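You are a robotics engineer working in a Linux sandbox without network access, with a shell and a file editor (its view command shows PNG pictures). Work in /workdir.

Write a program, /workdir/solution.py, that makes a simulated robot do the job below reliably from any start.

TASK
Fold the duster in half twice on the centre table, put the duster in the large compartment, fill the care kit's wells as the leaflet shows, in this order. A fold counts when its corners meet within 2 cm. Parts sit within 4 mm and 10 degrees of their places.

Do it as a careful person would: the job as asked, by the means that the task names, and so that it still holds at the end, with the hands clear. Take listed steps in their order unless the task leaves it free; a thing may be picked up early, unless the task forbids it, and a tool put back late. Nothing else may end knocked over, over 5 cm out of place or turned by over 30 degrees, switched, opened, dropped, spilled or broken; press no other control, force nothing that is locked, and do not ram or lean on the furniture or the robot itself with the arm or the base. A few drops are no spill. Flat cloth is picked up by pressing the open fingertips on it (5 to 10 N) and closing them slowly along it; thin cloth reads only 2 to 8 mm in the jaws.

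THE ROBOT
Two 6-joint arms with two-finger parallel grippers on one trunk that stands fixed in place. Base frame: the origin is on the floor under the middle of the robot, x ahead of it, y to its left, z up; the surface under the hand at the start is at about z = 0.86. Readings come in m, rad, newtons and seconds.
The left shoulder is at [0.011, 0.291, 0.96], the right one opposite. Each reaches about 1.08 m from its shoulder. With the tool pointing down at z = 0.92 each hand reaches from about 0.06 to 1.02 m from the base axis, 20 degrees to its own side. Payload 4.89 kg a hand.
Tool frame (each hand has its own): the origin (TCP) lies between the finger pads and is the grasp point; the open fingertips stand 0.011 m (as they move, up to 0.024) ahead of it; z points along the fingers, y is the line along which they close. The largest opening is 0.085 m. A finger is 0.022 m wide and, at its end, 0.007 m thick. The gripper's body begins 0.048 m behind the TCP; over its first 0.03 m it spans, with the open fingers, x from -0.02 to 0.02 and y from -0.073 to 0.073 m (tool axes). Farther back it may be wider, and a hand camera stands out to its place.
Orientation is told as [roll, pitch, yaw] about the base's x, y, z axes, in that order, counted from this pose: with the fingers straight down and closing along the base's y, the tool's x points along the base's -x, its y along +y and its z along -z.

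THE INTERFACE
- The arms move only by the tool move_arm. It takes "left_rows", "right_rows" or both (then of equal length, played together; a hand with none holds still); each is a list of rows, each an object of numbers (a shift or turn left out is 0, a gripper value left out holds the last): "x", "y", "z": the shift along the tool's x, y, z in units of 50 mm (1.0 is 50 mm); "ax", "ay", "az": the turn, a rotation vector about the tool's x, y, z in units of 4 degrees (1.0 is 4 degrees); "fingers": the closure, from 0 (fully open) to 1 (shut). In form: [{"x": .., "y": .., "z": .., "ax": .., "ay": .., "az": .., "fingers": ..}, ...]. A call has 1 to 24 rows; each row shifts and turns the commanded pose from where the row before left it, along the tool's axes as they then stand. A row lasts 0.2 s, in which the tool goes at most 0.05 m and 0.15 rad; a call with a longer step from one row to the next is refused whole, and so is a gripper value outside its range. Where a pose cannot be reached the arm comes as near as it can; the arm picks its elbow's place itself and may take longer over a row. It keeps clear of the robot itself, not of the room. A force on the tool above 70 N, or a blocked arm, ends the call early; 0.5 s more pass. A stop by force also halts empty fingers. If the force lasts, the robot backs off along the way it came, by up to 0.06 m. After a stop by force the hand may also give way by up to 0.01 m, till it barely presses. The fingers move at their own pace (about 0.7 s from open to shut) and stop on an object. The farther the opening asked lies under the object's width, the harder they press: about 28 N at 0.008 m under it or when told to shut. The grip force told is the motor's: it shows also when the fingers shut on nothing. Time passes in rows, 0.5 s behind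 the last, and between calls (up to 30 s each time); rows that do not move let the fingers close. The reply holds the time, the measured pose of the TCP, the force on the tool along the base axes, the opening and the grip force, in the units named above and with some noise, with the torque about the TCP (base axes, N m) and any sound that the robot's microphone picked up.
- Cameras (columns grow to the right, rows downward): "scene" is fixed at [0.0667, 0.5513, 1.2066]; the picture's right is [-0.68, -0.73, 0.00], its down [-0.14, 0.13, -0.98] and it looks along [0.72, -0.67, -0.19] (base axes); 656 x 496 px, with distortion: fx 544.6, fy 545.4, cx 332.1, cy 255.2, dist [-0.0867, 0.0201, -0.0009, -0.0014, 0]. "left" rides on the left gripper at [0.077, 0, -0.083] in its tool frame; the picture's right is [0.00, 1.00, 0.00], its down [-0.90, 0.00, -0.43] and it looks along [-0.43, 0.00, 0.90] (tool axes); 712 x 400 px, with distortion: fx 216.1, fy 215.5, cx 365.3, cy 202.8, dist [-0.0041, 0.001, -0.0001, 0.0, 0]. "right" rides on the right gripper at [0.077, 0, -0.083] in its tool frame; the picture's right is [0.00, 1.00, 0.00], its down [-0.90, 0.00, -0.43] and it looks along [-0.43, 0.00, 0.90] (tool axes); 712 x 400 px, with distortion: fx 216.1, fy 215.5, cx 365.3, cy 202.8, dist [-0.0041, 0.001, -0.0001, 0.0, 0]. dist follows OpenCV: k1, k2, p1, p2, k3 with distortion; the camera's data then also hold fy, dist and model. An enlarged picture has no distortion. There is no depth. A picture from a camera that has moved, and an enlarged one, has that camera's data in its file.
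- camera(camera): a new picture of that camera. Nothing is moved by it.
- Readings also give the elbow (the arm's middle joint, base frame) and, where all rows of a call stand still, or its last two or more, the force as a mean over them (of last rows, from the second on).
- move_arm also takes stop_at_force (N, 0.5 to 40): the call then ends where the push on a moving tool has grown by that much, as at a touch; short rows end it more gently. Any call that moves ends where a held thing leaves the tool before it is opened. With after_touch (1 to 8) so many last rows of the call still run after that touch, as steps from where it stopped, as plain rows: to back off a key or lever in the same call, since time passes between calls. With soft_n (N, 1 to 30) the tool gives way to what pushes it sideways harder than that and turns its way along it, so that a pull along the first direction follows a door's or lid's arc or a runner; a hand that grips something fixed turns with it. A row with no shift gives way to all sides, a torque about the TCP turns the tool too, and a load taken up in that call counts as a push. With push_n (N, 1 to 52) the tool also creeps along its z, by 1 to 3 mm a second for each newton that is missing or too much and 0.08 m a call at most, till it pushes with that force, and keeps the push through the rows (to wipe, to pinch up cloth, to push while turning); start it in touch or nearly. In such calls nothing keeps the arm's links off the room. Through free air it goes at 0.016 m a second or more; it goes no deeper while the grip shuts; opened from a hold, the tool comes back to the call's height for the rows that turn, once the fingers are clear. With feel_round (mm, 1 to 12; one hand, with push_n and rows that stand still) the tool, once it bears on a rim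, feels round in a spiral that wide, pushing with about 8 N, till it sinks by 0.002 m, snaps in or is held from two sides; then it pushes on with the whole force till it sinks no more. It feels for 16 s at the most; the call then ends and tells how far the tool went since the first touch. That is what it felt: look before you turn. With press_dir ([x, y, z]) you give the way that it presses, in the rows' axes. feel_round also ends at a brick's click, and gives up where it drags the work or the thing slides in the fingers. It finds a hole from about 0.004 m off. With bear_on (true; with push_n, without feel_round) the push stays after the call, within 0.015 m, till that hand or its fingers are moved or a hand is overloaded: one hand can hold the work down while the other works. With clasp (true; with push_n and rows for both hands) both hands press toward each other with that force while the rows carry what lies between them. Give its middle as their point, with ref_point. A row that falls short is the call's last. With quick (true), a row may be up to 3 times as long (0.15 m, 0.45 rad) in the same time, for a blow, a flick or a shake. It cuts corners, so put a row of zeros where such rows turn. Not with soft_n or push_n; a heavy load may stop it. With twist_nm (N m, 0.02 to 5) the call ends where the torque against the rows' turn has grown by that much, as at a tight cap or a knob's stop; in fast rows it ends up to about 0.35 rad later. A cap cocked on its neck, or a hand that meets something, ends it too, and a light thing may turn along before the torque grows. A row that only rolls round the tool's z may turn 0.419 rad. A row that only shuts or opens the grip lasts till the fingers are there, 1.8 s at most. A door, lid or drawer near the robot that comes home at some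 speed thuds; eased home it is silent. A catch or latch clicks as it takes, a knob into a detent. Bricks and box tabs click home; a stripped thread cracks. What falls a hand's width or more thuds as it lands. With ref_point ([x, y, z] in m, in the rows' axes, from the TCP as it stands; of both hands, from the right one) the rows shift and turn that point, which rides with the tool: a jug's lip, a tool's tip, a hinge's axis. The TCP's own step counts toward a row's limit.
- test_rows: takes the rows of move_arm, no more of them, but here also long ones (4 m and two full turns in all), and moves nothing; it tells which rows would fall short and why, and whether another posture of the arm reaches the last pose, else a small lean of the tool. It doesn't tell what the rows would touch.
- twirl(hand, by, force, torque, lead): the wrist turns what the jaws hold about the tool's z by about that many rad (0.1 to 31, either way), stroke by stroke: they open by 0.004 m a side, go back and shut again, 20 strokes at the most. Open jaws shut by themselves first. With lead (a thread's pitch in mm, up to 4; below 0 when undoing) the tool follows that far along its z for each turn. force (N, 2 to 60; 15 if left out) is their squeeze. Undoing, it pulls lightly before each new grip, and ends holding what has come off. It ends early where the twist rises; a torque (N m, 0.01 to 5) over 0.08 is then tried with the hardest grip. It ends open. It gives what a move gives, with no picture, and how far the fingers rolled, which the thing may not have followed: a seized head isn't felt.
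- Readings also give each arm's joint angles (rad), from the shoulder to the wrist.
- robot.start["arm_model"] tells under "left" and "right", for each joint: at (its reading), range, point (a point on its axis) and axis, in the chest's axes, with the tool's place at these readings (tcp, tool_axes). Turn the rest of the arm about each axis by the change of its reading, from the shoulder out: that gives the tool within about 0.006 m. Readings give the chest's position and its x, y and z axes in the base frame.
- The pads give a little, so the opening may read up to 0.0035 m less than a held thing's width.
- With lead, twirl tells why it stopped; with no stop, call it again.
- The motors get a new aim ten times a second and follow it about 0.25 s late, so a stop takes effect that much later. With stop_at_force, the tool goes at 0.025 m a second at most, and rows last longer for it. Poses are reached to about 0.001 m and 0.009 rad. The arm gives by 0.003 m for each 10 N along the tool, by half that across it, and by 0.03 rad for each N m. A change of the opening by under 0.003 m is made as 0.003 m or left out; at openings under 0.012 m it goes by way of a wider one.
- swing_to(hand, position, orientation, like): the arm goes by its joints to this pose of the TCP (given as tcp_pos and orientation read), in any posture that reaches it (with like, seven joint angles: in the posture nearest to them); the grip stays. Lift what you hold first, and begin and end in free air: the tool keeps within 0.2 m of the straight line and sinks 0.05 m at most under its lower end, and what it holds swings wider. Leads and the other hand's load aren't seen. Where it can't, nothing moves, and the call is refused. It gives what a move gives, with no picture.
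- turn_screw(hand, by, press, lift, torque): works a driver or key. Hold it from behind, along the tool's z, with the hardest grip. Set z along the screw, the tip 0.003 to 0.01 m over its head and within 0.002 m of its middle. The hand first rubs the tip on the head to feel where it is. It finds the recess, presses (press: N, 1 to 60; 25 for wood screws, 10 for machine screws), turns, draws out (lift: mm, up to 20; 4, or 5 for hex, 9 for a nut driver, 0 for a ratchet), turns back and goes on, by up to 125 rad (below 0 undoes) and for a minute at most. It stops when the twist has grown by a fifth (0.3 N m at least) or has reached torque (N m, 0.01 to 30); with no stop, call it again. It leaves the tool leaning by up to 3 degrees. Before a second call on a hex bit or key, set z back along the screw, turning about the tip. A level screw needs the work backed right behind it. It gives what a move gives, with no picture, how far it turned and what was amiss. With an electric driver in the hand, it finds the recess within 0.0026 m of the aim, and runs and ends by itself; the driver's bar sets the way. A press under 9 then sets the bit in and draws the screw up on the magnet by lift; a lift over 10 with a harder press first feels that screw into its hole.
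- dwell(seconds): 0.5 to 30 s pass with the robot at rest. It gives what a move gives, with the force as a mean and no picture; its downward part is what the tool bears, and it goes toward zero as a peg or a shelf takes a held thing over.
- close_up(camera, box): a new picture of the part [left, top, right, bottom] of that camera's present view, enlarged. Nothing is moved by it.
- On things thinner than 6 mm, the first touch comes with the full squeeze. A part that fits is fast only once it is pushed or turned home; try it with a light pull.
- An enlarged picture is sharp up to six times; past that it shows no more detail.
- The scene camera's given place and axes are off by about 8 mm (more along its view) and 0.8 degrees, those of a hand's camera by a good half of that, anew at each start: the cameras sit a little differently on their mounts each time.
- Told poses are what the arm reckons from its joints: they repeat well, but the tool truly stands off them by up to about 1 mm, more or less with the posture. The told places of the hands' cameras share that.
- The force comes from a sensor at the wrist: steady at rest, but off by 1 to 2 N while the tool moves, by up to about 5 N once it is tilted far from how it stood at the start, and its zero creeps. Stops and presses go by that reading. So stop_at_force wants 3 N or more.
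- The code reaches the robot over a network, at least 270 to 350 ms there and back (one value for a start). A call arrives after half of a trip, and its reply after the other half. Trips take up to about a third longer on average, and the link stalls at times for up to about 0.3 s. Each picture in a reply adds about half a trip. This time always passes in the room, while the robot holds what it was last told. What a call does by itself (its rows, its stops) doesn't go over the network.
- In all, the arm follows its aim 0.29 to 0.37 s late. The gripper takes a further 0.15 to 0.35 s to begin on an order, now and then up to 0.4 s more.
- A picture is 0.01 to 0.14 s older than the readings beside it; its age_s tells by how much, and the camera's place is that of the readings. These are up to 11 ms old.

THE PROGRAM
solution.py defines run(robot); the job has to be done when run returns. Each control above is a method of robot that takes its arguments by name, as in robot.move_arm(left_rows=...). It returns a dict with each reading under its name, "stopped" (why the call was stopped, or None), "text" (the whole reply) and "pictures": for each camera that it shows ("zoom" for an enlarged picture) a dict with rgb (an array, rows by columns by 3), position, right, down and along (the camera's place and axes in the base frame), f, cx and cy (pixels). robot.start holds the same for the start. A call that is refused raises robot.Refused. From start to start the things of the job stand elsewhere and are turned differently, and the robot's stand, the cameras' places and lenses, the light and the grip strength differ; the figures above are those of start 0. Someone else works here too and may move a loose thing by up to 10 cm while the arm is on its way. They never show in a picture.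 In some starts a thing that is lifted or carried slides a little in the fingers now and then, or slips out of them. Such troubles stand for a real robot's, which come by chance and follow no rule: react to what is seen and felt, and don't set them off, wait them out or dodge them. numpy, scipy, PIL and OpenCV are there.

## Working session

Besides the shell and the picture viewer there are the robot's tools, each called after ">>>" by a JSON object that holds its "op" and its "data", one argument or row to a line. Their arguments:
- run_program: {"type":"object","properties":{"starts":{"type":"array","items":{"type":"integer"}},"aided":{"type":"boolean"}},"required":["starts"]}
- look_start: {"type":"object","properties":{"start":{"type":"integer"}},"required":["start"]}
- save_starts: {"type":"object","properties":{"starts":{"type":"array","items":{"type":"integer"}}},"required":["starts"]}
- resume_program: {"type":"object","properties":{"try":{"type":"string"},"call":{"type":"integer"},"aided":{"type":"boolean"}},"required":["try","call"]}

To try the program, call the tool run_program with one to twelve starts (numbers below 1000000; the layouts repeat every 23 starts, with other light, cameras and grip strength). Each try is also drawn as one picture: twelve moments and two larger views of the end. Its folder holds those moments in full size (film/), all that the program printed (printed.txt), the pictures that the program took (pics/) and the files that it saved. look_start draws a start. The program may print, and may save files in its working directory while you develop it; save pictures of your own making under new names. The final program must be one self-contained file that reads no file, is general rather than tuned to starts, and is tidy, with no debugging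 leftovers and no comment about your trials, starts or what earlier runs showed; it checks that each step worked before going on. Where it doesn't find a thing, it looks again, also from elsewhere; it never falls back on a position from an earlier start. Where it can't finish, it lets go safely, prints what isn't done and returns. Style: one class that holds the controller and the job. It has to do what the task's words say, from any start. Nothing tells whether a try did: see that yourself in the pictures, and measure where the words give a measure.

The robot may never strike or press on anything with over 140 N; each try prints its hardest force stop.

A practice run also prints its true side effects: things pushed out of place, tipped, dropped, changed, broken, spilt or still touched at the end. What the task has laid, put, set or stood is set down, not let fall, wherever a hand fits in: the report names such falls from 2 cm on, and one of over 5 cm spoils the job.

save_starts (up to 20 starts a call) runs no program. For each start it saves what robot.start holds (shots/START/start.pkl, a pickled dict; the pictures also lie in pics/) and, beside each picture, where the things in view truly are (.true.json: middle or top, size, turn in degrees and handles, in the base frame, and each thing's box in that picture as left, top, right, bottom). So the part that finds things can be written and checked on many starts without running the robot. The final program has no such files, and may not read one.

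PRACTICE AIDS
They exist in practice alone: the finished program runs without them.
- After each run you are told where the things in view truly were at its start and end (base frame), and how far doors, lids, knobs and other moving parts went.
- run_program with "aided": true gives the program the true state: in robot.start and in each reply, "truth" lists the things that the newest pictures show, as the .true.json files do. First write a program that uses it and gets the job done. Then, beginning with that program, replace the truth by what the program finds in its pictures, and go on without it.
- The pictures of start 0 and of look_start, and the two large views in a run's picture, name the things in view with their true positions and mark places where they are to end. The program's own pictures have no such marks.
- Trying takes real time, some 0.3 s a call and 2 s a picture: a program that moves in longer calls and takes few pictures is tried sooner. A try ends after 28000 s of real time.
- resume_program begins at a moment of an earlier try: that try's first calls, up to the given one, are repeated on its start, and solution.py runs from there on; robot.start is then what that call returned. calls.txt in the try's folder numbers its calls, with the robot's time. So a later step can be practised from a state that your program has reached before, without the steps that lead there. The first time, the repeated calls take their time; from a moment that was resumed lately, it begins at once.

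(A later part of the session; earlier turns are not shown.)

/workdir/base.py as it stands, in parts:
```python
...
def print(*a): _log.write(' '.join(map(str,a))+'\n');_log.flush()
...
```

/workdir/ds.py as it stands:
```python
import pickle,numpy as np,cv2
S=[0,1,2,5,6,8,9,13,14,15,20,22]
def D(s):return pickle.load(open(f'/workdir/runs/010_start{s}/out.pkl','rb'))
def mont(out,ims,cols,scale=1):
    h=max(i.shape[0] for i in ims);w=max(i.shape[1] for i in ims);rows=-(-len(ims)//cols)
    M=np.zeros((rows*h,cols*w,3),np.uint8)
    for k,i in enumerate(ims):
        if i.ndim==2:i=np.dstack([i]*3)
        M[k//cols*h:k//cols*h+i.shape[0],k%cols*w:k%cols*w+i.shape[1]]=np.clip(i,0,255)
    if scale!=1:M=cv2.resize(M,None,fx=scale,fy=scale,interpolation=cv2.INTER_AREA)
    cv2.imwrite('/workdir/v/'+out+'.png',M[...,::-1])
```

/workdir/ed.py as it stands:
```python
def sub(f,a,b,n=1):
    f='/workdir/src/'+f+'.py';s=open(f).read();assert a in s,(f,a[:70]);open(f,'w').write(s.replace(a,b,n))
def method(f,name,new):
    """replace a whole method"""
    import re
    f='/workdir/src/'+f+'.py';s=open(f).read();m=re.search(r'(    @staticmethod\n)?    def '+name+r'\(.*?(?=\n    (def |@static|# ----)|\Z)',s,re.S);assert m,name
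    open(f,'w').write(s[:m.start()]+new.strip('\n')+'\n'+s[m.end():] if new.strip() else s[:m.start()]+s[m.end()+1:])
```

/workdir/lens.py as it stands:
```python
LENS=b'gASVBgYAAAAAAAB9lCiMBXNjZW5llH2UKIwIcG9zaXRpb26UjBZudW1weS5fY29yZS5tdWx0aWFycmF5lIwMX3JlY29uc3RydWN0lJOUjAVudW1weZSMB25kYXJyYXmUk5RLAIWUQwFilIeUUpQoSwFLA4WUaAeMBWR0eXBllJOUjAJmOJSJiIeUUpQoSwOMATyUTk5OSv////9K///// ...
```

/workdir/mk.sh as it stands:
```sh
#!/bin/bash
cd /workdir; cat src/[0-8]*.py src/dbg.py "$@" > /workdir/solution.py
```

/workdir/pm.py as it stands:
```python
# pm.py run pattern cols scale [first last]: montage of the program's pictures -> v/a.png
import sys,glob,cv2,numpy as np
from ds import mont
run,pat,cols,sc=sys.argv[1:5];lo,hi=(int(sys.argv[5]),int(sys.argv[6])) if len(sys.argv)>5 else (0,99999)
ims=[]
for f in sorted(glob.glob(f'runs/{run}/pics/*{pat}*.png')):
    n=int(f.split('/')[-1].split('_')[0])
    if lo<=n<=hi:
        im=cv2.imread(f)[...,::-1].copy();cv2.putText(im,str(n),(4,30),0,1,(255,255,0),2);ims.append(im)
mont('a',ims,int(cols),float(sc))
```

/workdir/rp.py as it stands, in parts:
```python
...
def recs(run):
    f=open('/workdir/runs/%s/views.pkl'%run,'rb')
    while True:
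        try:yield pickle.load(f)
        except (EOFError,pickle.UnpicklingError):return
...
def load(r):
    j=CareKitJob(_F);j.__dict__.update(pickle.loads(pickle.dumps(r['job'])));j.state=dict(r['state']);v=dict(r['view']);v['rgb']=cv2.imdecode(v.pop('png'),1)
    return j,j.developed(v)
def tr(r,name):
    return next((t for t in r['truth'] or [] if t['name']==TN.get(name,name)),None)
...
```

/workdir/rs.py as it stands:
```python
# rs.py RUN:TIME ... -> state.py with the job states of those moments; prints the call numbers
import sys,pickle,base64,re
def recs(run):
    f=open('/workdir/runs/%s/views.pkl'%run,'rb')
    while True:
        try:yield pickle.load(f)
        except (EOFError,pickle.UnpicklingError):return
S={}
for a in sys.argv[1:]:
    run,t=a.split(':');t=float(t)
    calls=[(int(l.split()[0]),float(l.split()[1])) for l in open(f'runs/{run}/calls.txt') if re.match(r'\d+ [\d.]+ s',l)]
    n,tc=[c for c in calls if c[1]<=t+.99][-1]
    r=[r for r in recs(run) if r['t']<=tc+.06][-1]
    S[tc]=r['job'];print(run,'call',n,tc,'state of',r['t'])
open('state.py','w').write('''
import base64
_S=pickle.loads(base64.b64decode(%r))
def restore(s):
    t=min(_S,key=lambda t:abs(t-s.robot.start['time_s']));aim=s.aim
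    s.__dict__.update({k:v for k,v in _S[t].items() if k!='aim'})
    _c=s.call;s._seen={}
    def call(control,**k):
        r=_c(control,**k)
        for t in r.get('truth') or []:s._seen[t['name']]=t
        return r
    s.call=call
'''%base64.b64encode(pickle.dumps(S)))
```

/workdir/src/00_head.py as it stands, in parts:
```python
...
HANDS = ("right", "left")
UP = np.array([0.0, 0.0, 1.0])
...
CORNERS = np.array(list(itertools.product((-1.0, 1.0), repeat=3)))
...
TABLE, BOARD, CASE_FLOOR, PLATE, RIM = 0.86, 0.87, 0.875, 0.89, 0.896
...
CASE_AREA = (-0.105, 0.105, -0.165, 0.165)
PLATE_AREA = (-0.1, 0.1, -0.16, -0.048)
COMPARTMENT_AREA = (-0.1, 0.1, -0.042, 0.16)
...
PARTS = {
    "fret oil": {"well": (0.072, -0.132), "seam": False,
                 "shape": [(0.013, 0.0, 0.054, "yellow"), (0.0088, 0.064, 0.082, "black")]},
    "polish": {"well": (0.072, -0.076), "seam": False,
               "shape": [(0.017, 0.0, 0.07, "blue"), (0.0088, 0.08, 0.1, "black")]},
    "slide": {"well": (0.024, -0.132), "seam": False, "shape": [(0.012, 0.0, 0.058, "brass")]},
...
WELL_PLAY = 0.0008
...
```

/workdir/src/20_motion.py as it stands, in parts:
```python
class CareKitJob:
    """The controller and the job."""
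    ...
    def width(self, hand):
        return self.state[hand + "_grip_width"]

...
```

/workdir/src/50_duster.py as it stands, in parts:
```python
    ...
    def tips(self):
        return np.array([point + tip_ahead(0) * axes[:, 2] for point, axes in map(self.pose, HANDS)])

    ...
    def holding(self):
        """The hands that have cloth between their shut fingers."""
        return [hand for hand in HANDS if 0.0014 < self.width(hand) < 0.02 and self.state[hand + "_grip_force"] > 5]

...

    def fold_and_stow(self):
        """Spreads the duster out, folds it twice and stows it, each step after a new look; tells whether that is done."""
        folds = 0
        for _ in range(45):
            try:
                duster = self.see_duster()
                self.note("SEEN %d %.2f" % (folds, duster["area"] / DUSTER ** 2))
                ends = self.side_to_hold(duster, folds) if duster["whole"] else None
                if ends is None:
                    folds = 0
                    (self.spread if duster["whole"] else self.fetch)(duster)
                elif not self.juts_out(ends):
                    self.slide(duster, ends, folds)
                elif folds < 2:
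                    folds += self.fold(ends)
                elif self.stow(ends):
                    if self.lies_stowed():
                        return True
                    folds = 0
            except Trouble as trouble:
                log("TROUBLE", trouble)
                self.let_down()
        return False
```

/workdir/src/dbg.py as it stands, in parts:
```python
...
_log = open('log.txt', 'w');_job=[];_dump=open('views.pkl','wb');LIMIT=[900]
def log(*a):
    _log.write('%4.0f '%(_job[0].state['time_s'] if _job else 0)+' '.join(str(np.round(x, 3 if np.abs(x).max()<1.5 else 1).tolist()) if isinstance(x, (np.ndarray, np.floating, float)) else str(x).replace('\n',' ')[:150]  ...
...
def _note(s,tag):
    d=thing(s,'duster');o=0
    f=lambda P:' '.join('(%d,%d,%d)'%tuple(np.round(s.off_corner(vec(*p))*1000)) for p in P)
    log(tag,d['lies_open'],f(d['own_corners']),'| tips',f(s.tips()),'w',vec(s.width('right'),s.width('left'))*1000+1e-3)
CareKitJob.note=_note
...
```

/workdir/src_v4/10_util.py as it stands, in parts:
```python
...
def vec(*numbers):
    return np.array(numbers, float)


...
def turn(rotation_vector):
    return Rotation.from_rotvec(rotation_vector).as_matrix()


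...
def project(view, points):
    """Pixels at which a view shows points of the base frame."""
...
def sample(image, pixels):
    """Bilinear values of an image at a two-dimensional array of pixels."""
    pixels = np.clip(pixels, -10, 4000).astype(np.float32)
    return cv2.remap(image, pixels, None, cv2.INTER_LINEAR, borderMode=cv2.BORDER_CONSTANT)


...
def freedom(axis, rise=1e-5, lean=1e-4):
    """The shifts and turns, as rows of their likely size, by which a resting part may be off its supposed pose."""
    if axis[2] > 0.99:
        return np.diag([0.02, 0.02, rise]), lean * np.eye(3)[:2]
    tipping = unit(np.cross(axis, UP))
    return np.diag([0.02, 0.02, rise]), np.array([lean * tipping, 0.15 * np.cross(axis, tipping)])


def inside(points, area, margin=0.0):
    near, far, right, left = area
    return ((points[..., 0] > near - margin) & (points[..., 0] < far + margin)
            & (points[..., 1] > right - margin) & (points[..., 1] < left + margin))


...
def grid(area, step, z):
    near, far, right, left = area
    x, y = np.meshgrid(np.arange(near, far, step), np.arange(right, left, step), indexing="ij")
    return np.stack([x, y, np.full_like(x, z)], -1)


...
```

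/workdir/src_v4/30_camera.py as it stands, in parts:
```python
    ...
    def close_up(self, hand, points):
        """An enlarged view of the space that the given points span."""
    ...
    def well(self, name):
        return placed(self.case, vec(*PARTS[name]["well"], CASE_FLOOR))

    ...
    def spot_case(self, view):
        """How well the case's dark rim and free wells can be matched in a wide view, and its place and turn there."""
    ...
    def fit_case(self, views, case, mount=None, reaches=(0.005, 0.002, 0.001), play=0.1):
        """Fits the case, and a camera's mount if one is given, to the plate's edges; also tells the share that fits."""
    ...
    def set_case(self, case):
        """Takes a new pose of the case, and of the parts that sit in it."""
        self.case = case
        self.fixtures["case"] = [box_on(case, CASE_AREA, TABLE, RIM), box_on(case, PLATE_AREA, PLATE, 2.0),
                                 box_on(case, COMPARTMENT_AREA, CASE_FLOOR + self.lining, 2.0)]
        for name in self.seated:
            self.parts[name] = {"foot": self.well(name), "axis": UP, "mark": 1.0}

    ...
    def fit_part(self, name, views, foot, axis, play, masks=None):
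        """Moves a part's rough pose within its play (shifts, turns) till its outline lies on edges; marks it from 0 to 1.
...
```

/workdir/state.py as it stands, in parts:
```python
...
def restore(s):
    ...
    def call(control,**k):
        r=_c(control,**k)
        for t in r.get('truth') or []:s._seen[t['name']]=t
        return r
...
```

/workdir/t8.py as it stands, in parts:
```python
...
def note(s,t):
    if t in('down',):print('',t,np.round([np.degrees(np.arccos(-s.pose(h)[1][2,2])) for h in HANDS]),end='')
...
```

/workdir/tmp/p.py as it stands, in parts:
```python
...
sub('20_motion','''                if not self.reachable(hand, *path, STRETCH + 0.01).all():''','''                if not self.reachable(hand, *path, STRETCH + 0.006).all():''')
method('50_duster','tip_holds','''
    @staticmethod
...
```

View /workdir/v/a.png

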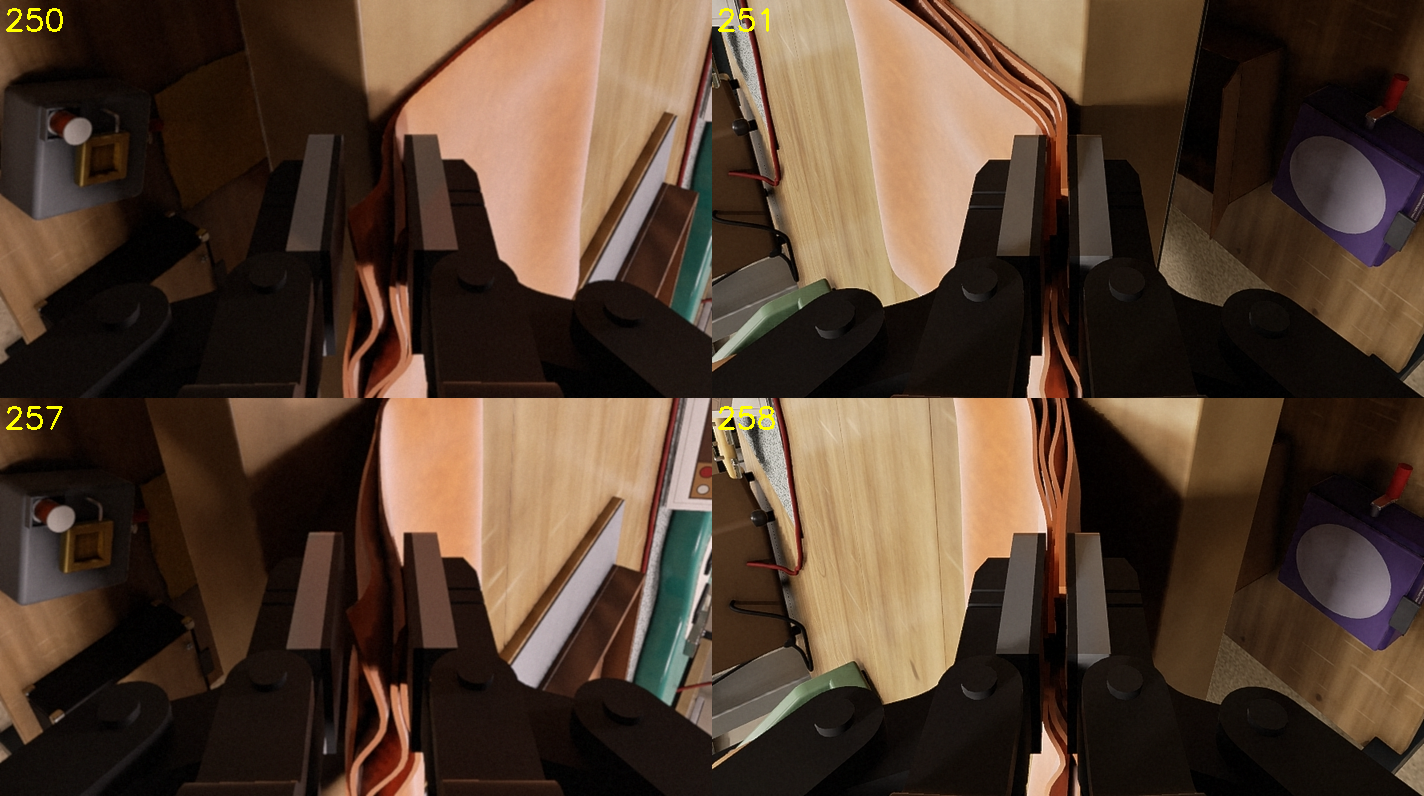

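```bash
cd /workdir && cat > e16.py <<'E'
@guarded
def run(robot):
    s=CareKitJob(robot);LIMIT[0]=400;restore(s);robot.start['pictures']=pickle.loads(base64.b64decode(LENS))
    def rd(t):log(t,vec(*[s.state[h+k] for h in HANDS for k in('_grip_width','_grip_force')])*vec(1000,1,1000,1),vec(*s.state['left_contact_force']),vec(*s.state['right_contact_force']))
    log(s.state['stopped']);_log.write(s.state['text'][:300]+'\n')
    rd('start');s.call('dwell',seconds=.5);rd('dwell');s.note('a')
    s.close_up('left',s.tips()[1]+.035*CORNERS);s.close_up('right',s.tips()[0]+.035*CORNERS)
E
./mk.sh state.py lens.py e16.py
```

```text
(no output)
```

>>> {"op": "resume_program", "data": {
  "try": "023_start21",
  "call": 205,
  "aided": true
}}

```text
start 21: the program ran to its end; ended at 502 s after 3 calls; force stops 0; side effects: ck duster is still touched; picture: runs/025_start21/film.png
truly, at the start (base frame, m): duster middle [0.706, 0.252, 0.882], its own corners [[0.671, 0.142, 0.861], [0.744, 0.218, 0.861], [0.753, 0.353, 0.861], [0.657, 0.2, 0.861]], 18% lying open; centre table top [1.015, 0.1, 0.86], turned 90.0 degrees; large compartment top [0.779, -0.161, 0.875], turned -90.0 degrees; polish bottle middle [0.598, -0.014, 0.92], turned 68.0 degrees; fret oil bottle middle [0.714, -0.018, 0.911], turned -43.0 degrees; dusting brush middle [0.63, -0.083, 0.906], turned 53.0 degrees; guitar slide middle [0.598, -0.182, 0.899], turned -8.0 degrees; bridge pin tube middle [0.57, -0.293, 0.871], turned 90.0 degrees; lube stick middle [0.642, -0.34, 0.893], turned 75.0 degrees; pick tin middle [0.712, -0.432, 0.887], turned 6.0 degrees; wax pot middle [0.615, -0.435, 0.888], turned 83.0 degrees; packing work board middle [0.745, -0.22, 0.865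], turned -90.0 degrees; care kit case middle [0.779, -0.22, 0.883], turned -90.0 degrees
truly, at the end (base frame, m): duster middle [0.563, 0.121, 0.917], its own corners [[0.545, 0.054, 0.984], [0.545, 0.052, 0.977], [0.544, 0.049, 0.979], [0.546, 0.056, 0.983]], 13% lying open; centre table top [1.015, 0.1, 0.86], turned 90.0 degrees; large compartment top [0.779, -0.161, 0.875], turned -90.0 degrees; polish bottle middle [0.643, -0.138, 0.92], turned 68.0 degrees; fret oil bottle middle [0.643, -0.245, 0.911], turned -63.0 degrees; dusting brush middle [0.63, -0.083, 0.906], turned 53.0 degrees; guitar slide middle [0.598, -0.182, 0.899], turned -8.0 degrees; bridge pin tube middle [0.57, -0.293, 0.871], turned 90.0 degrees; lube stick middle [0.642, -0.34, 0.893], turned 75.0 degrees; pick tin middle [0.712, -0.432, 0.887], turned 6.0 degrees; wax pot middle [0.615, -0.435, 0.888], turned 83.0 degrees; packing work board middle [0.745, -0.22, 0.865], turned -90.0 degrees; care kit case middle [0.779, -0.22, 0.883], turned -90.0 degrees
```

```bash
cd /workdir && cat runs/025_start21/log.txt | cut -c1-230; python3 pm.py 025_start21 zoom 2 1.0
```

```text
 500 None
time_s: 499.9
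left_tcp_pos: [0.542, 0.1895, 0.9862]
left_orientation: [0.173, -0.103, -1.569]
left_contact_force: [-0.4, -0.5, 0.0]
left_wrist_torque: [0.09, -0.08, 0.05]
left_grip_width: 0.0048
left_grip_force: 4.2
left_joint angles: [0.159, 0.049, 0.0, 1.998, 2.234, 1.499, -1.395]
left_elbow: [0.0
 500 start [4.5, 21.5, 4.8, 4.2] [-0.4, -0.5, 0.0] [0.2, 0.1, 0.3]
 501 dwell [4.5, 21.9, 4.8, 4.2] [-0.4, -0.3, 0.3] [0.4, -0.1, 0.3]
 501 a 0.13 (-5,51,124) (-5,49,117) (-6,46,119) (-4,53,123) | tips (-2,59,99) (-5,184,103) w [4.5, 4.8]
```

View /workdir/v/a.png

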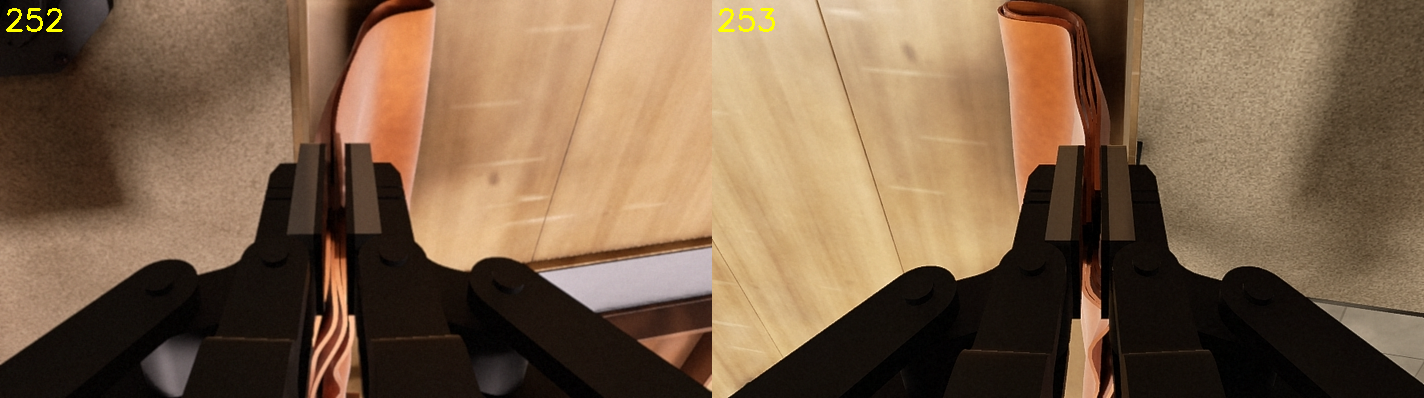

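```bash
cd /workdir && cat > tmp/a.py <<'E'
from ed import *
sub('50_duster','"_grip_force"] > 5]','"_grip_force"] > 1]')
sub('50_duster','''    def fold_and_stow(self):''','''    def fold_and_stow(self, folds=0):''')
sub('50_duster','''        folds = 0
        for _ in range(45):''','''        for _ in range(45):''')
sub('dbg',"""vec(s.width('right'),s.width('left'))*1000+1e-3)""","""vec(s.width('right'),s.width('left'))*1000+1e-3,'%d/%d'%tuple(s.state[h+'_grip_force'] for h in HANDS))""")
E
PYTHONPATH=.:$PYTHONPATH python3 tmp/a.py && python3 rs.py 023_start21:478.1 && cat > e16.py <<'E'
@guarded
def run(robot):
    s=CareKitJob(robot);LIMIT[0]=90;restore(s);robot.start['pictures']=pickle.loads(base64.b64decode(LENS))
    log('DONE',s.fold_and_stow(2));s.note('END')
E
./mk.sh state.py lens.py e16.py
```

```text
023_start21 call 197 478.1 state of 477.8
```

>>> {"op": "resume_program", "data": {
  "try": "023_start21",
  "call": 197,
  "aided": true
}}

```text
start 21: the program ran to its end; ended at 529 s after 20 calls; force stops 0; side effects: none; picture: runs/026_start21/film.png
truly, at the start (base frame, m): duster middle [0.706, 0.252, 0.882], its own corners [[0.671, 0.142, 0.861], [0.744, 0.218, 0.861], [0.753, 0.353, 0.861], [0.657, 0.2, 0.861]], 18% lying open; centre table top [1.015, 0.1, 0.86], turned 90.0 degrees; large compartment top [0.779, -0.161, 0.875], turned -90.0 degrees; polish bottle middle [0.598, -0.014, 0.92], turned 68.0 degrees; fret oil bottle middle [0.714, -0.018, 0.911], turned -43.0 degrees; dusting brush middle [0.63, -0.083, 0.906], turned 53.0 degrees; guitar slide middle [0.598, -0.182, 0.899], turned -8.0 degrees; bridge pin tube middle [0.57, -0.293, 0.871], turned 90.0 degrees; lube stick middle [0.642, -0.34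, 0.893], turned 75.0 degrees; pick tin middle [0.712, -0.432, 0.887], turned 6.0 degrees; wax pot middle [0.615, -0.435, 0.888], turned 83.0 degrees; packing work board middle [0.745, -0.22, 0.865], turned -90.0 degrees; care kit case middle [0.779, -0.22, 0.883], turned -90.0 degrees
truly, at the end (base frame, m): duster middle [0.774, -0.168, 0.879], its own corners [[0.701, -0.232, 0.888], [0.703, -0.236, 0.878], [0.701, -0.238, 0.876], [0.704, -0.23, 0.889]], 25% lying open; centre table top [1.015, 0.1, 0.86], turned 90.0 degrees; large compartment top [0.779, -0.161, 0.875], turned -90.0 degrees; polish bottle middle [0.643, -0.138, 0.92], turned 68.0 degrees; fret oil bottle middle [0.643, -0.245, 0.911], turned -63.0 degrees; dusting brush middle [0.63, -0.083, 0.906], turned 53.0 degrees; guitar slide middle [0.598, -0.182, 0.899], turned -8.0 degrees; bridge pin tube middle [0.57, -0.293, 0.871], turned 90.0 degrees; lube stick middle [0.642, -0.34, 0.893], turned 75.0 degrees; pick tin middle [0.712, -0.432, 0.887], turned 6.0 degrees; wax pot middle [0.615, -0.435, 0.888], turned 83.0 degrees; care kit case middle [0.779, -0.22, 0.883], turned -90.0 degrees; packing work board middle [0.745, -0.22, 0.865], turned -90.0 degrees; guitar lead middle [1.122, -0.127, 0.876]
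truly, parts that move: gummed tape dispenser lever turns from 0 (shut) to 40 (open) degrees: -0 at the start, -0 to -0 on the way, -0 at the end; guitar g tuning peg turns from -360 (shut) to 360 (open) degrees: 0 at the start, 0 to 0 on the way, 0 at the end; guitar high e string slides from 0 (shut) to 4 (open) mm: -0 at the start, -0 to -0 on the way, -0 at the end
```

```bash
cd /workdir && cat runs/026_start21/log.txt | cut -c1-230; python3 pm.py 026_start21 zoom 2 1.0
```

```text
 481 SEEN 2 0.26 0.26 (-22,49,5) (-16,48,-2) (-19,44,-5) (-20,51,8) | tips (-97,-364,286) (185,237,366) w [85.1, 85.1] 0/0
 481 sizes [151.2, 157.0]
 481 side 2 2.9 -5.4 true-seen [[[0,3,5],[6,2,-2],[3,-2,-5],[2,5,8]],[]]
 488 CLAMP 0.187 (-1, 1) [0.93, 0.93]
 498 under 0.26 (-17,53,27) (-15,50,16) (-17,46,15) (-16,56,27) | tips (18,62,22) (17,183,21) w [56.3, 56.0] 0/0
 500 clamped 0.25 (-24,51,22) (-18,49,17) (-19,46,17) (-22,53,23) | tips (-3,60,6) (-4,184,5) w [4.5, 4.5] 21/21
 500 STOW [-1.0, 0.007, 0.0] 0.6
 508 hang 0.06 (290,-232,226) (289,-234,221) (288,-237,222) (291,-230,225) | tips (290,-225,201) (291,-102,204) w [4.5, 3.8] 21/21
 514 down 0.23 (178,-232,54) (178,-234,49) (177,-237,49) (179,-230,53) | tips (182,-225,29) (184,-102,31) w [4.5, 3.8] 22/21
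 514 leans [0.2, 0.318]
 519 STOWED 0.25 (153,-234,28) (155,-238,18) (153,-240,16) (156,-232,29) | tips (182,-225,104) (182,-94,105) w [14.4, 14.1] 0/0
 528 stowed sizes [150.8, 153.0] 0.256
 528 DONE True
 528 END 0.25 (153,-234,28) (155,-238,18) (153,-240,16) (156,-232,29) | tips (253,-188,262) (-101,357,286) w [84.8, 14.1] 0/0
```

View /workdir/v/a.png

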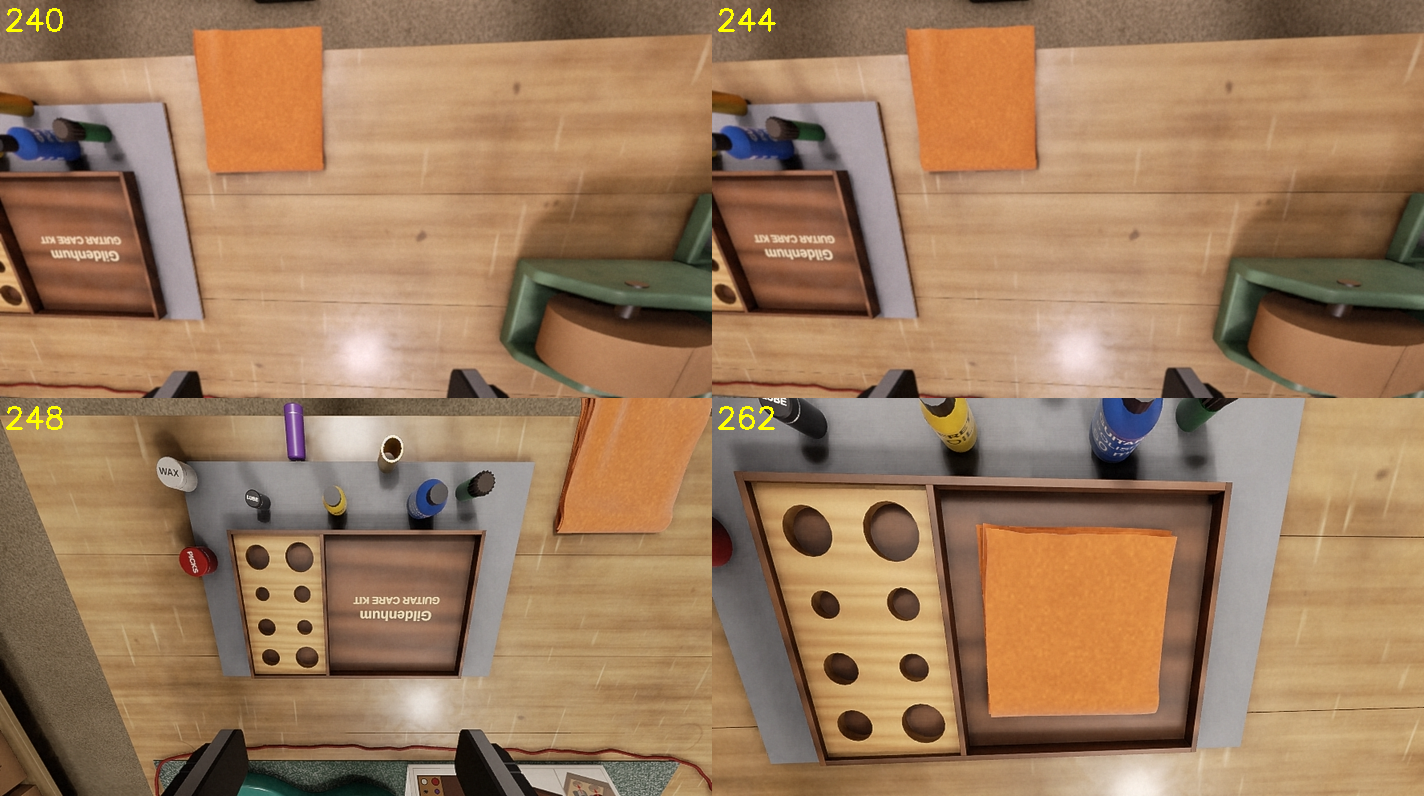

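```bash
cd /workdir; cat rp.py; ls -d runs/014* runs/013* 2>/dev/null; cat t7.py | head -40
```

```text
# replay of dumped views
import sys,time,pickle,glob
sys.path.insert(0,'/workdir')
def log(*a):pass
exec(''.join(open(f).read() for f in sorted(glob.glob('/workdir/src/[0-8]*.py'))))
from ds import mont
import fake
TN=dict(zip(PARTS,['fret oil bottle','polish bottle','guitar slide','dusting brush','lube stick','bridge pin tube','wax pot','pick tin']))
CareKitJob.err=CareKitJob.note=CareKitJob.cloth_err=lambda *a:''
def recs(run):
    f=open('/workdir/runs/%s/views.pkl'%run,'rb')
    while True:
        try:yield pickle.load(f)
        except (EOFError,pickle.UnpicklingError):return
_F=fake.Fake(0)
def load(r):
    j=CareKitJob(_F);j.__dict__.update(pickle.loads(pickle.dumps(r['job'])));j.state=dict(r['state']);v=dict(r['view']);v['rgb']=cv2.imdecode(v.pop('png'),1)
    return j,j.developed(v)
def tr(r,name):
    return next((t for t in r['truth'] or [] if t['name']==TN.get(name,name)),None)
def draw(j,n,v,p,im,col=(255,0,255)):
    for c,pts,pix,nn,sh in j.outlines(n,v,p['foot'][None],p['axis'][None],16):
        for q,w in zip(pix[0],sh[0]):
            if w>0 and np.abs(q).max()<2000:cv2.circle(im,tuple(np.round(q).astype(int).tolist()),2,col,-1)
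    return im
def text(im,s):cv2.putText(im,s,(4,20),0,0.7,(255,255,0),2);return im

def paint(j,d,truth=None,hold=None):
    c=d['cells'];im=np.clip(d['colours']*170,0,255).astype(np.uint8).copy();o=c[0,0];R=turn(j.bench[2]*UP)
    px=lambda p:tuple(np.round(((vec(*p)-o)@R)[1::-1]*1000).astype(int).tolist())
    for p in d['border'][::3]:cv2.circle(im,px(p),0,(0,0,255),-1)
    for k in d['corners']:
        cv2.circle(im,px(k['point']),4,(0,0,0),1);cv2.putText(im,'%d'%(k['mark']*100),np.add(px(k['point']),(5,-5)).tolist(),0,0.55,(0,0,0),2)
    for i,p in enumerate(truth or []):cv2.drawMarker(im,px(p),(0,160,0),0,12,2)
    if hold is not None:cv2.line(im,px(hold['points'][0]),px(hold['points'][1]),(255,0,255) if hold['inward'] is None else (0,120,255),2)
    return im
runs/013_start0
runs/013_start1
runs/013_start13
runs/013_start14
runs/013_start2
runs/013_start22
runs/013_start6
runs/013_start9
runs/014_start1
runs/014_start14
runs/014_start16
runs/014_start2
runs/014_start22
runs/014_start6
from t6 import *
import solution
j=world(int(sys.argv[1]));true=dict(j.parts)
fp=j.fit_part
j.fit_part=lambda n,v,f,a,*k:{**fp(n,v,f,a,*k),'foot':f,'axis':a,'mark':.8}
fw=j.fit_case
j.fit_case=lambda v,c,**k:(fw(v,c,**k),(c,.9))[1]
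sp=j.spot_case;j.spot_case=lambda v:(sp(v),(.9,j.case))[1]
j.gripping=lambda n:True
j.fill_wells();print(j.seated);print(open('log.txt').read()[:700])
j.inspect('slide',true['slide']);j.seated=set();j.sits=lambda *a:False;j.survey()
```

```bash
cd /workdir && cat > t10.py <<'E'
from rp import *
ims=[]
for run in sorted(glob.glob('runs/014_*')):
    run=run[5:];R=list(recs(run));W=[i for i,r in enumerate(R) if 'look_for_case' in r['by'] and r['job']['seated']]
    for i in W:
        r=R[i];j,v=load(r);t=tr(r,'care kit case');true=vec(*t['centre'][:2],np.radians(t['yaw']+90))
        fit,c=j.spot_case(v);o='%s n%d spot %.2f %s'%(run,len(j.seated),fit,np.round((c-true)*1000))
        if i+2<len(R) and 'check_case' in R[i+1]['by']:
            vs=[load(R[i+k])[1] for k in(1,2)];j.set_case(true);c,f=j.fit_case(vs,true);o+=' fit %.2f %s'%(f,np.round((c-true)*1000,1))
            P_=[j.fit_part(n,vs,j.well(n),UP,freedom(UP)) for n in j.seated];o+=' parts %s marks %s'%(np.round(np.median([p['foot']-j.well(n) for p,n in zip(P_,j.seated)],0)[:2]*1000,1),np.round([p['mark'] for p in P_],1))
            if len(j.seated)==8 and len(ims)<6:ims+=[v['rgb'],vs[0]['rgb'],vs[1]['rgb']]
        print(o)
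mont('a',ims,3,.7)
E
python3 t10.py
```

```text
014_start1 n8 spot 0.40 [-3. -4.  0.] fit 0.81 [ 0.5 -1.1 -7.6] parts [-0.8 -1.6] marks [0.3 0.8 0.3 0.3 0.3 0.3 0.5 0.3]
014_start1 n8 spot 0.41 [-3. -4.  0.] fit 0.74 [  3.4   0.3 -11.2] parts [-0.8 -0.8] marks [0.5 0.8 0.4 0.3 0.4 0.4 0.7 0.4]
014_start1 n8 spot 0.46 [-5.  2.  0.] fit 0.94 [ 3.1  0.5 -8.4] parts [ 0.5 -0. ] marks [0.5 0.9 0.4 0.4 0.4 0.5 0.9 0.6]
014_start14 n8 spot 0.43 [  -3. -116.    0.] fit 0.99 [ 0.3 -0.4 -0.3] parts [-0.1 -1.3] marks [0.6 1.  0.5 0.3 0.5 0.4 0.8 0.6]
014_start14 n8 spot 0.50 [-3. -2.  0.] fit 0.86 [ 0.3 -0.3 -0.8] parts [-0.1 -1.1] marks [0.5 0.9 0.4 0.4 0.5 0.3 0.9 0.7]
014_start14 n1 spot 0.46 [-3. -2.  0.] fit 0.75 [ 0.3 -0.8 -0.7] parts [ 0.1 -1.2] marks [1.]
014_start14 n6 spot 0.43 [-3. -2.  0.] fit 0.82 [ 0.7 -0.6 -2.8] parts [ 0.1 -1.7] marks [0.6 1.  0.4 0.5 0.7 0.6]
014_start14 n6 spot 0.51 [-3. -2.  0.] fit 0.76 [ 0.7 -0.4 -2.8] parts [ 0.1 -1.2] marks [0.5 1.  0.4 0.5 0.9 0.7]
014_start16 n8 spot 0.40 [  -3. -115.    0.] fit 0.98 [-3.   1.  23.8] parts [-1.   0.3] marks [0.6 1.  0.4 0.3 0.4 0.4 0.7 0.5]
014_start16 n8 spot 0.46 [-9.  1.  0.] fit 0.84 [-1.3  0.2 15.1] parts [-0.9 -0.1] marks [0.5 0.9 0.4 0.4 0.4 0.3 0.9 0.7]
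014_start16 n1 spot 0.37 [-5.  1.  0.] fit 0.75 [-2.8  1.4 22.9] parts [2.2 2. ] marks [0.4]
014_start16 n1 spot 0.41 [-7.  1.  0.] fit 0.56 [-3.   0.8 21.3] parts [1.6 0.8] marks [0.1]
014_start16 n1 spot 0.38 [-1.  1. 52.] fit 0.62 [ 0.1  0.8 15.1] parts [-0.4  0.3] marks [0.3]
014_start16 n1 spot 0.43 [-11.  -1.   0.] fit 0.82 [-0.5  1.1 13.4] parts [1.2 1.8] marks [0.5]
014_start16 n1 spot 0.37 [-5. -1.  0.] fit 0.77 [-2.6  1.4 19.9] parts [2.3 2.2] marks [0.4]
014_start16 n1 spot 0.41 [-7.  1.  0.] fit 0.56 [-2.7  0.2 25.8] parts [2.  1.3] marks [0.1]
014_start16 n1 spot 0.38 [-3.  1.  0.]
014_start16 n1 spot 0.43 [-11.  -3.  52.]
014_start2 n8 spot 0.41 [  -3. -116.    0.]
014_start2 n8 spot 0.39 [  -3. -116.    0.]
014_start22 n3 spot 0.52 [-3. -2.  0.] fit 1.00 [  1.1  -1.4 -10.1] parts [ 0.6 -2.1] marks [0.7 0.5 0.4]
014_start22 n3 spot 0.53 [-3. -2.  0.] fit 1.00 [  1.3  -1.5 -10.3] parts [ 0.8 -2.2] marks [0.7 0.5 0.4]
014_start22 n3 spot 0.53 [-3. -2.  0.] fit 1.00 [  1.3  -1.6 -10.1] parts [ 0.8 -2.2] marks [0.7 0.6 0.5]
014_start22 n7 spot 0.48 [-3. -3.  0.] fit 0.98 [  1.6  -1.7 -14.8] parts [ 0.1 -2.2] marks [0.6 0.9 0.5 0.7 0.4 0.8 0.7]
014_start6 n4 spot 0.47 [-3. -0.  0.] fit 1.00 [ 0.3 -0.9 -3.2] parts [ 0.2 -1.5] marks [0.4 0.7 0.4 0.4]
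014_start6 n8 spot 0.41 [-5. -4.  0.] fit 0.97 [ 0.8 -0.3  1.1] parts [-1.1 -1.1] marks [0.4 0.9 0.4 0.3 0.4 0.4 0.7 0.5]
014_start6 n8 spot 0.45 [-5. -4.  0.] fit 0.97 [ 0.2 -0.3 -1. ] parts [-0.4 -1.4] marks [0.5 0.9 0.4 0.3 0.5 0.4 0.8 0.5]
014_start6 n8 spot 0.49 [-5.  4.  0.] fit 1.00 [ 0.7 -0.3 -3.2] parts [ 0.2 -1.5] marks [0.4 0.9 0.4 0.3 0.6 0.4 0.9 0.7]
014_start6 n1 spot 0.42 [-3. -0.  0.] fit 0.81 [ 0.4 -1.1 -4.3] parts [-1.  -1.9] marks [1.]
014_start6 n1 spot 0.45 [-3. -0.  0.] fit 0.84 [ 0.5 -0.9 -4.7] parts [-0.7 -1.7] marks [0.9]
```

View /workdir/v/a.png

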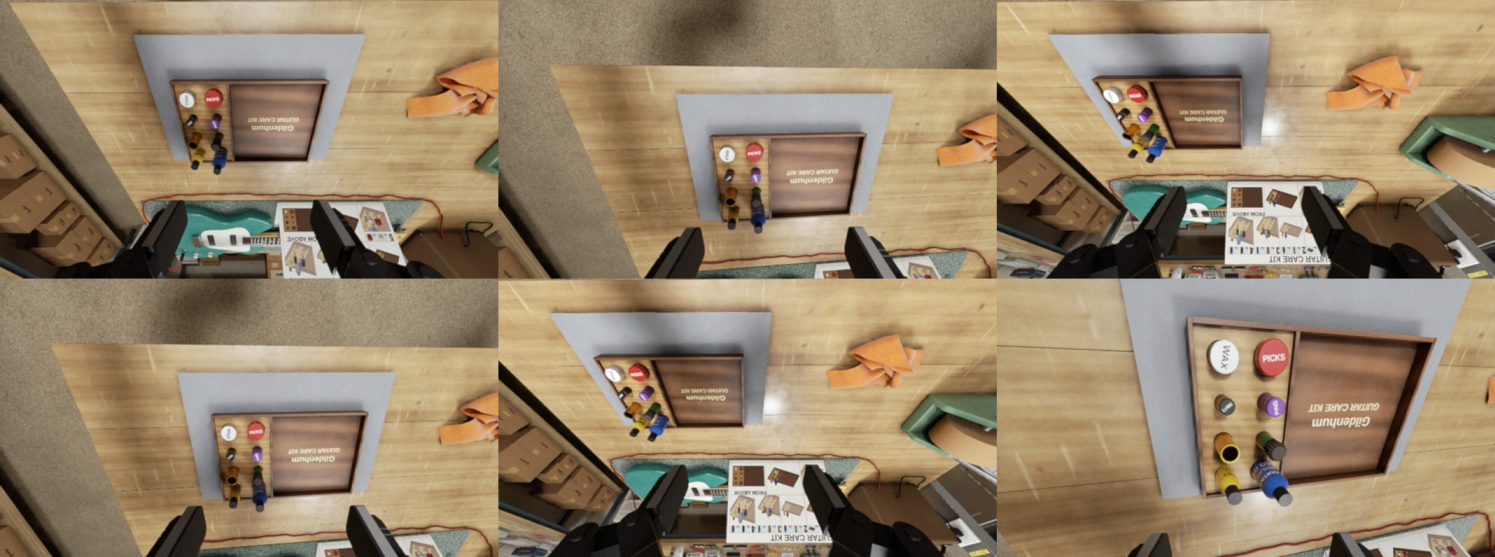

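```bash
cd /workdir && cat > t11.py <<'E'
from rp import *
def spot(self, view,ring,out,cover):
        step, area, half = 0.002, (0.35, 1.3, -0.9, 0.5), 0.23
        pixels = project(view, grid(area, step, RIM - 0.003))
        plan, shown = sample(view["tones"][..., 1], pixels), sample(view["free"], pixels) > 0.99
        plan[~shown] = plan[shown].mean()
        cells = grid((-half, half + step / 2, -half, half + step / 2), step, 0)
        F=[]
        A=np.radians(np.arange(-42, 43, 3))
        for angle in A:
            local = cells @ turn(angle * UP)
            dark = inside(local, CASE_AREA) & ~inside(local, PLATE_AREA)
            used = inside(local, CASE_AREA, out) & ~inside(local, COMPARTMENT_AREA,-ring)
            for name, part in PARTS.items():
                d=np.linalg.norm(local[..., :2] - part["well"], axis=-1)-part["shape"][0][0]
                dark, used = dark | (d<WELL_PLAY), used & ~((d<cover) & (name in self.seated))
            pattern = ((dark[used].mean() - dark) * used).astype(np.float32)
            weight = (used / used.sum()).astype(np.float32)
            spread = cv2.matchTemplate(plan ** 2, weight, cv2.TM_CCORR) - cv2.matchTemplate(plan, weight, cv2.TM_CCORR) ** 2
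            F.append(cv2.matchTemplate(plan, pattern, cv2.TM_CCORR) / (used.sum() * pattern[used].std() * np.sqrt(spread + 0.003)))
        F=np.array(F);a,r,c=np.indices(F.shape)
        return F,np.stack([area[0]+half+r*step,area[2]+half+c*step,A[a]],-1)
D=[]
for run in sorted(glob.glob('runs/014_*')+glob.glob('runs/018_*')[:8]+['runs/026_start21']):
    run=run[5:];seen=set()
    for r in recs(run):
        if ('look_for_case' in r['by'] or 'lies_stowed' in r['by']) and tr(r,'care kit case') and (len(r['job']['seated']),r['by'][2]) not in seen:
            seen.add((len(r['job']['seated']),r['by'][2]));D.append((run,r))
for run,r in D:
    j,v=load(r);t=tr(r,'care kit case');true=vec(*t['centre'][:2],np.radians(t['yaw']+90));o='%s n%d'%(run,len(j.seated))
    for k in((0,.012,.001),(.018,.012,.001),(.018,.025,.001),(.018,.025,.015)):
        F,C=spot(j,v,*k);near=(np.linalg.norm((C-true)[...,:2],axis=-1)<.025)&(np.abs(C[...,2]-true[2])<.2);b=np.argmax(F*near)
        o+=' | %.2f %.2f %s'%(F[near].max(),F[~near].max(),np.round((C.reshape(-1,3)[b]-true)*1000).astype(int))
    print(o)
E
python3 t11.py
```

```text
014_start1 n0 | 0.68 0.34 [-3  0  0] | 0.66 0.31 [-1  0  0] | 0.69 0.34 [-3  0  0] | 0.69 0.34 [-3  0  0]
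014_start1 n8 | 0.40 0.36 [-3 -4  0] | 0.43 0.45 [-3  0  0] | 0.51 0.43 [-3  0  0] | 0.61 0.43 [-3 -2  0]
014_start1 n0 | 0.42 0.22 [-3 -2  0] | 0.43 0.35 [-3  0  0] | 0.51 0.36 [-3  0  0] | 0.51 0.36 [-3  0  0]
014_start14 n0 | 0.71 0.34 [-9  4  0] | 0.72 0.38 [-9  4  0] | 0.72 0.38 [-9  4  0] | 0.72 0.38 [-9  4  0]
014_start14 n8 | 0.36 0.43 [-3 -2  0] | 0.42 0.52 [-3  0  0] | 0.49 0.51 [-3  0  0] | 0.58 0.47 [-3 -2  0]
014_start14 n1 | 0.46 0.27 [-3 -2  0] | 0.45 0.43 [-3  0  0] | 0.52 0.43 [-3  0  0] | 0.52 0.42 [-3  0  0]
014_start14 n6 | 0.43 0.35 [-3 -2  0] | 0.44 0.48 [-3  0  0] | 0.51 0.47 [-3  0  0] | 0.54 0.45 [-3 -2  0]
014_start16 n0 | 0.69 0.35 [-7 -2  0] | 0.70 0.38 [-7 -2  0] | 0.70 0.40 [-7 -2  0] | 0.70 0.40 [-7 -2  0]
014_start16 n8 | 0.32 0.40 [-5  3 52] | 0.37 0.51 [-3  3  0] | 0.45 0.50 [-5  3  0] | 0.55 0.45 [-5  1  0]
014_start16 n1 | 0.37 0.24 [-5  1  0] | 0.45 0.35 [-3  1  0] | 0.52 0.33 [-3  1  0] | 0.54 0.33 [-3  1  0]
014_start2 n0 | 0.65 0.33 [-1  2  0] | 0.66 0.35 [1 4 0] | 0.66 0.29 [-1  4  0] | 0.66 0.29 [-1  4  0]
014_start2 n0 | 0.66 0.32 [-3  0  0] | 0.65 0.35 [-3  2  0] | 0.68 0.33 [-3  2  0] | 0.68 0.33 [-3  2  0]
014_start2 n8 | 0.35 0.41 [-5 -2  0] | 0.39 0.50 [-3  2  0] | 0.47 0.50 [-3  2  0] | 0.56 0.46 [-3 -2  0]
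014_start22 n0 | 0.75 0.36 [-1 -8  0] | 0.74 0.40 [-1 -8  0] | 0.76 0.39 [-1 -8  0] | 0.76 0.39 [-1 -8  0]
014_start22 n3 | 0.53 0.27 [-3 -2  0] | 0.63 0.34 [-1 -2  0] | 0.67 0.37 [-1 -2  0] | 0.73 0.39 [-1 -2  0]
014_start22 n7 | 0.49 0.32 [-3 -3  0] | 0.61 0.37 [-1 -1  0] | 0.65 0.41 [-1 -1  0] | 0.72 0.45 [ 1 -1  0]
014_start6 n0 | 0.73 0.36 [ 1 -2  0] | 0.74 0.39 [ 1 -2  0] | 0.75 0.36 [ 1 -2  0] | 0.75 0.36 [ 1 -2  0]
014_start6 n4 | 0.47 0.27 [-3  0  0] | 0.56 0.41 [-1  0  0] | 0.60 0.38 [-1  0  0] | 0.66 0.39 [-1  0  0]
014_start6 n8 | 0.41 0.34 [-3 -4  0] | 0.52 0.43 [-1  0  0] | 0.57 0.42 [-1  0  0] | 0.63 0.41 [1 0 0]
014_start6 n1 | 0.42 0.25 [-3  0  0] | 0.49 0.36 [-1  0  0] | 0.55 0.37 [-1  0  0] | 0.55 0.37 [-1  0  0]
018_start10 n0 | 0.74 0.41 [-1 -4  0] | 0.71 0.37 [-1 -4  0] | 0.71 0.38 [-1 -4  0] | 0.71 0.38 [-1 -4  0]
018_start16 n0 | 0.69 0.35 [-7 -2  0] | 0.70 0.38 [-5 -2  0] | 0.70 0.40 [-7 -2  0] | 0.70 0.40 [-7 -2  0]
018_start16 n0 | 0.65 0.34 [-5  2 52] | 0.64 0.38 [-1  2  0] | 0.67 0.37 [-1  2  0] | 0.67 0.37 [-1  2  0]
018_start18 n0 | 0.72 0.36 [1 2 0] | 0.74 0.39 [1 2 0] | 0.71 0.33 [1 2 0] | 0.71 0.33 [1 2 0]
018_start19 n0 | 0.66 0.33 [-7  6  0] | 0.67 0.34 [-7  6  0] | 0.68 0.34 [-7  6  0] | 0.68 0.34 [-7  6  0]
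018_start19 n0 | 0.68 0.36 [-3  0  0] | 0.66 0.36 [-1  0  0] | 0.68 0.36 [-3  0  0] | 0.68 0.36 [-3  0  0]
018_start21 n0 | 0.73 0.35 [ 1 -2  0] | 0.74 0.38 [ 1 -2  0] | 0.74 0.35 [ 1 -2  0] | 0.74 0.35 [ 1 -2  0]
018_start3 n0 | 0.64 0.38 [-1 -4  0] | 0.69 0.41 [-1 -4  0] | 0.68 0.40 [-1 -4  0] | 0.68 0.40 [-1 -4  0]
018_start4 n0 | 0.66 0.37 [-5  0  0] | 0.68 0.44 [-5  0  0] | 0.69 0.42 [-5  0  0] | 0.69 0.42 [-5  0  0]
018_start7 n0 | 0.63 0.34 [-7 -2  0] | 0.64 0.34 [-7 -4  0] | 0.65 0.37 [-7 -4  0] | 0.65 0.37 [-7 -4  0]
026_start21 n0 | 0.62 0.33 [-3  0  0] | 0.67 0.39 [-1  0  0] | 0.64 0.36 [-1  0  0] | 0.64 0.36 [-1  0  0]
026_start21 n0 | 0.60 0.30 [-3  2  0] | 0.65 0.36 [-1  2  0] | 0.64 0.29 [-1  2  0] | 0.64 0.29 [-1  2  0]
```

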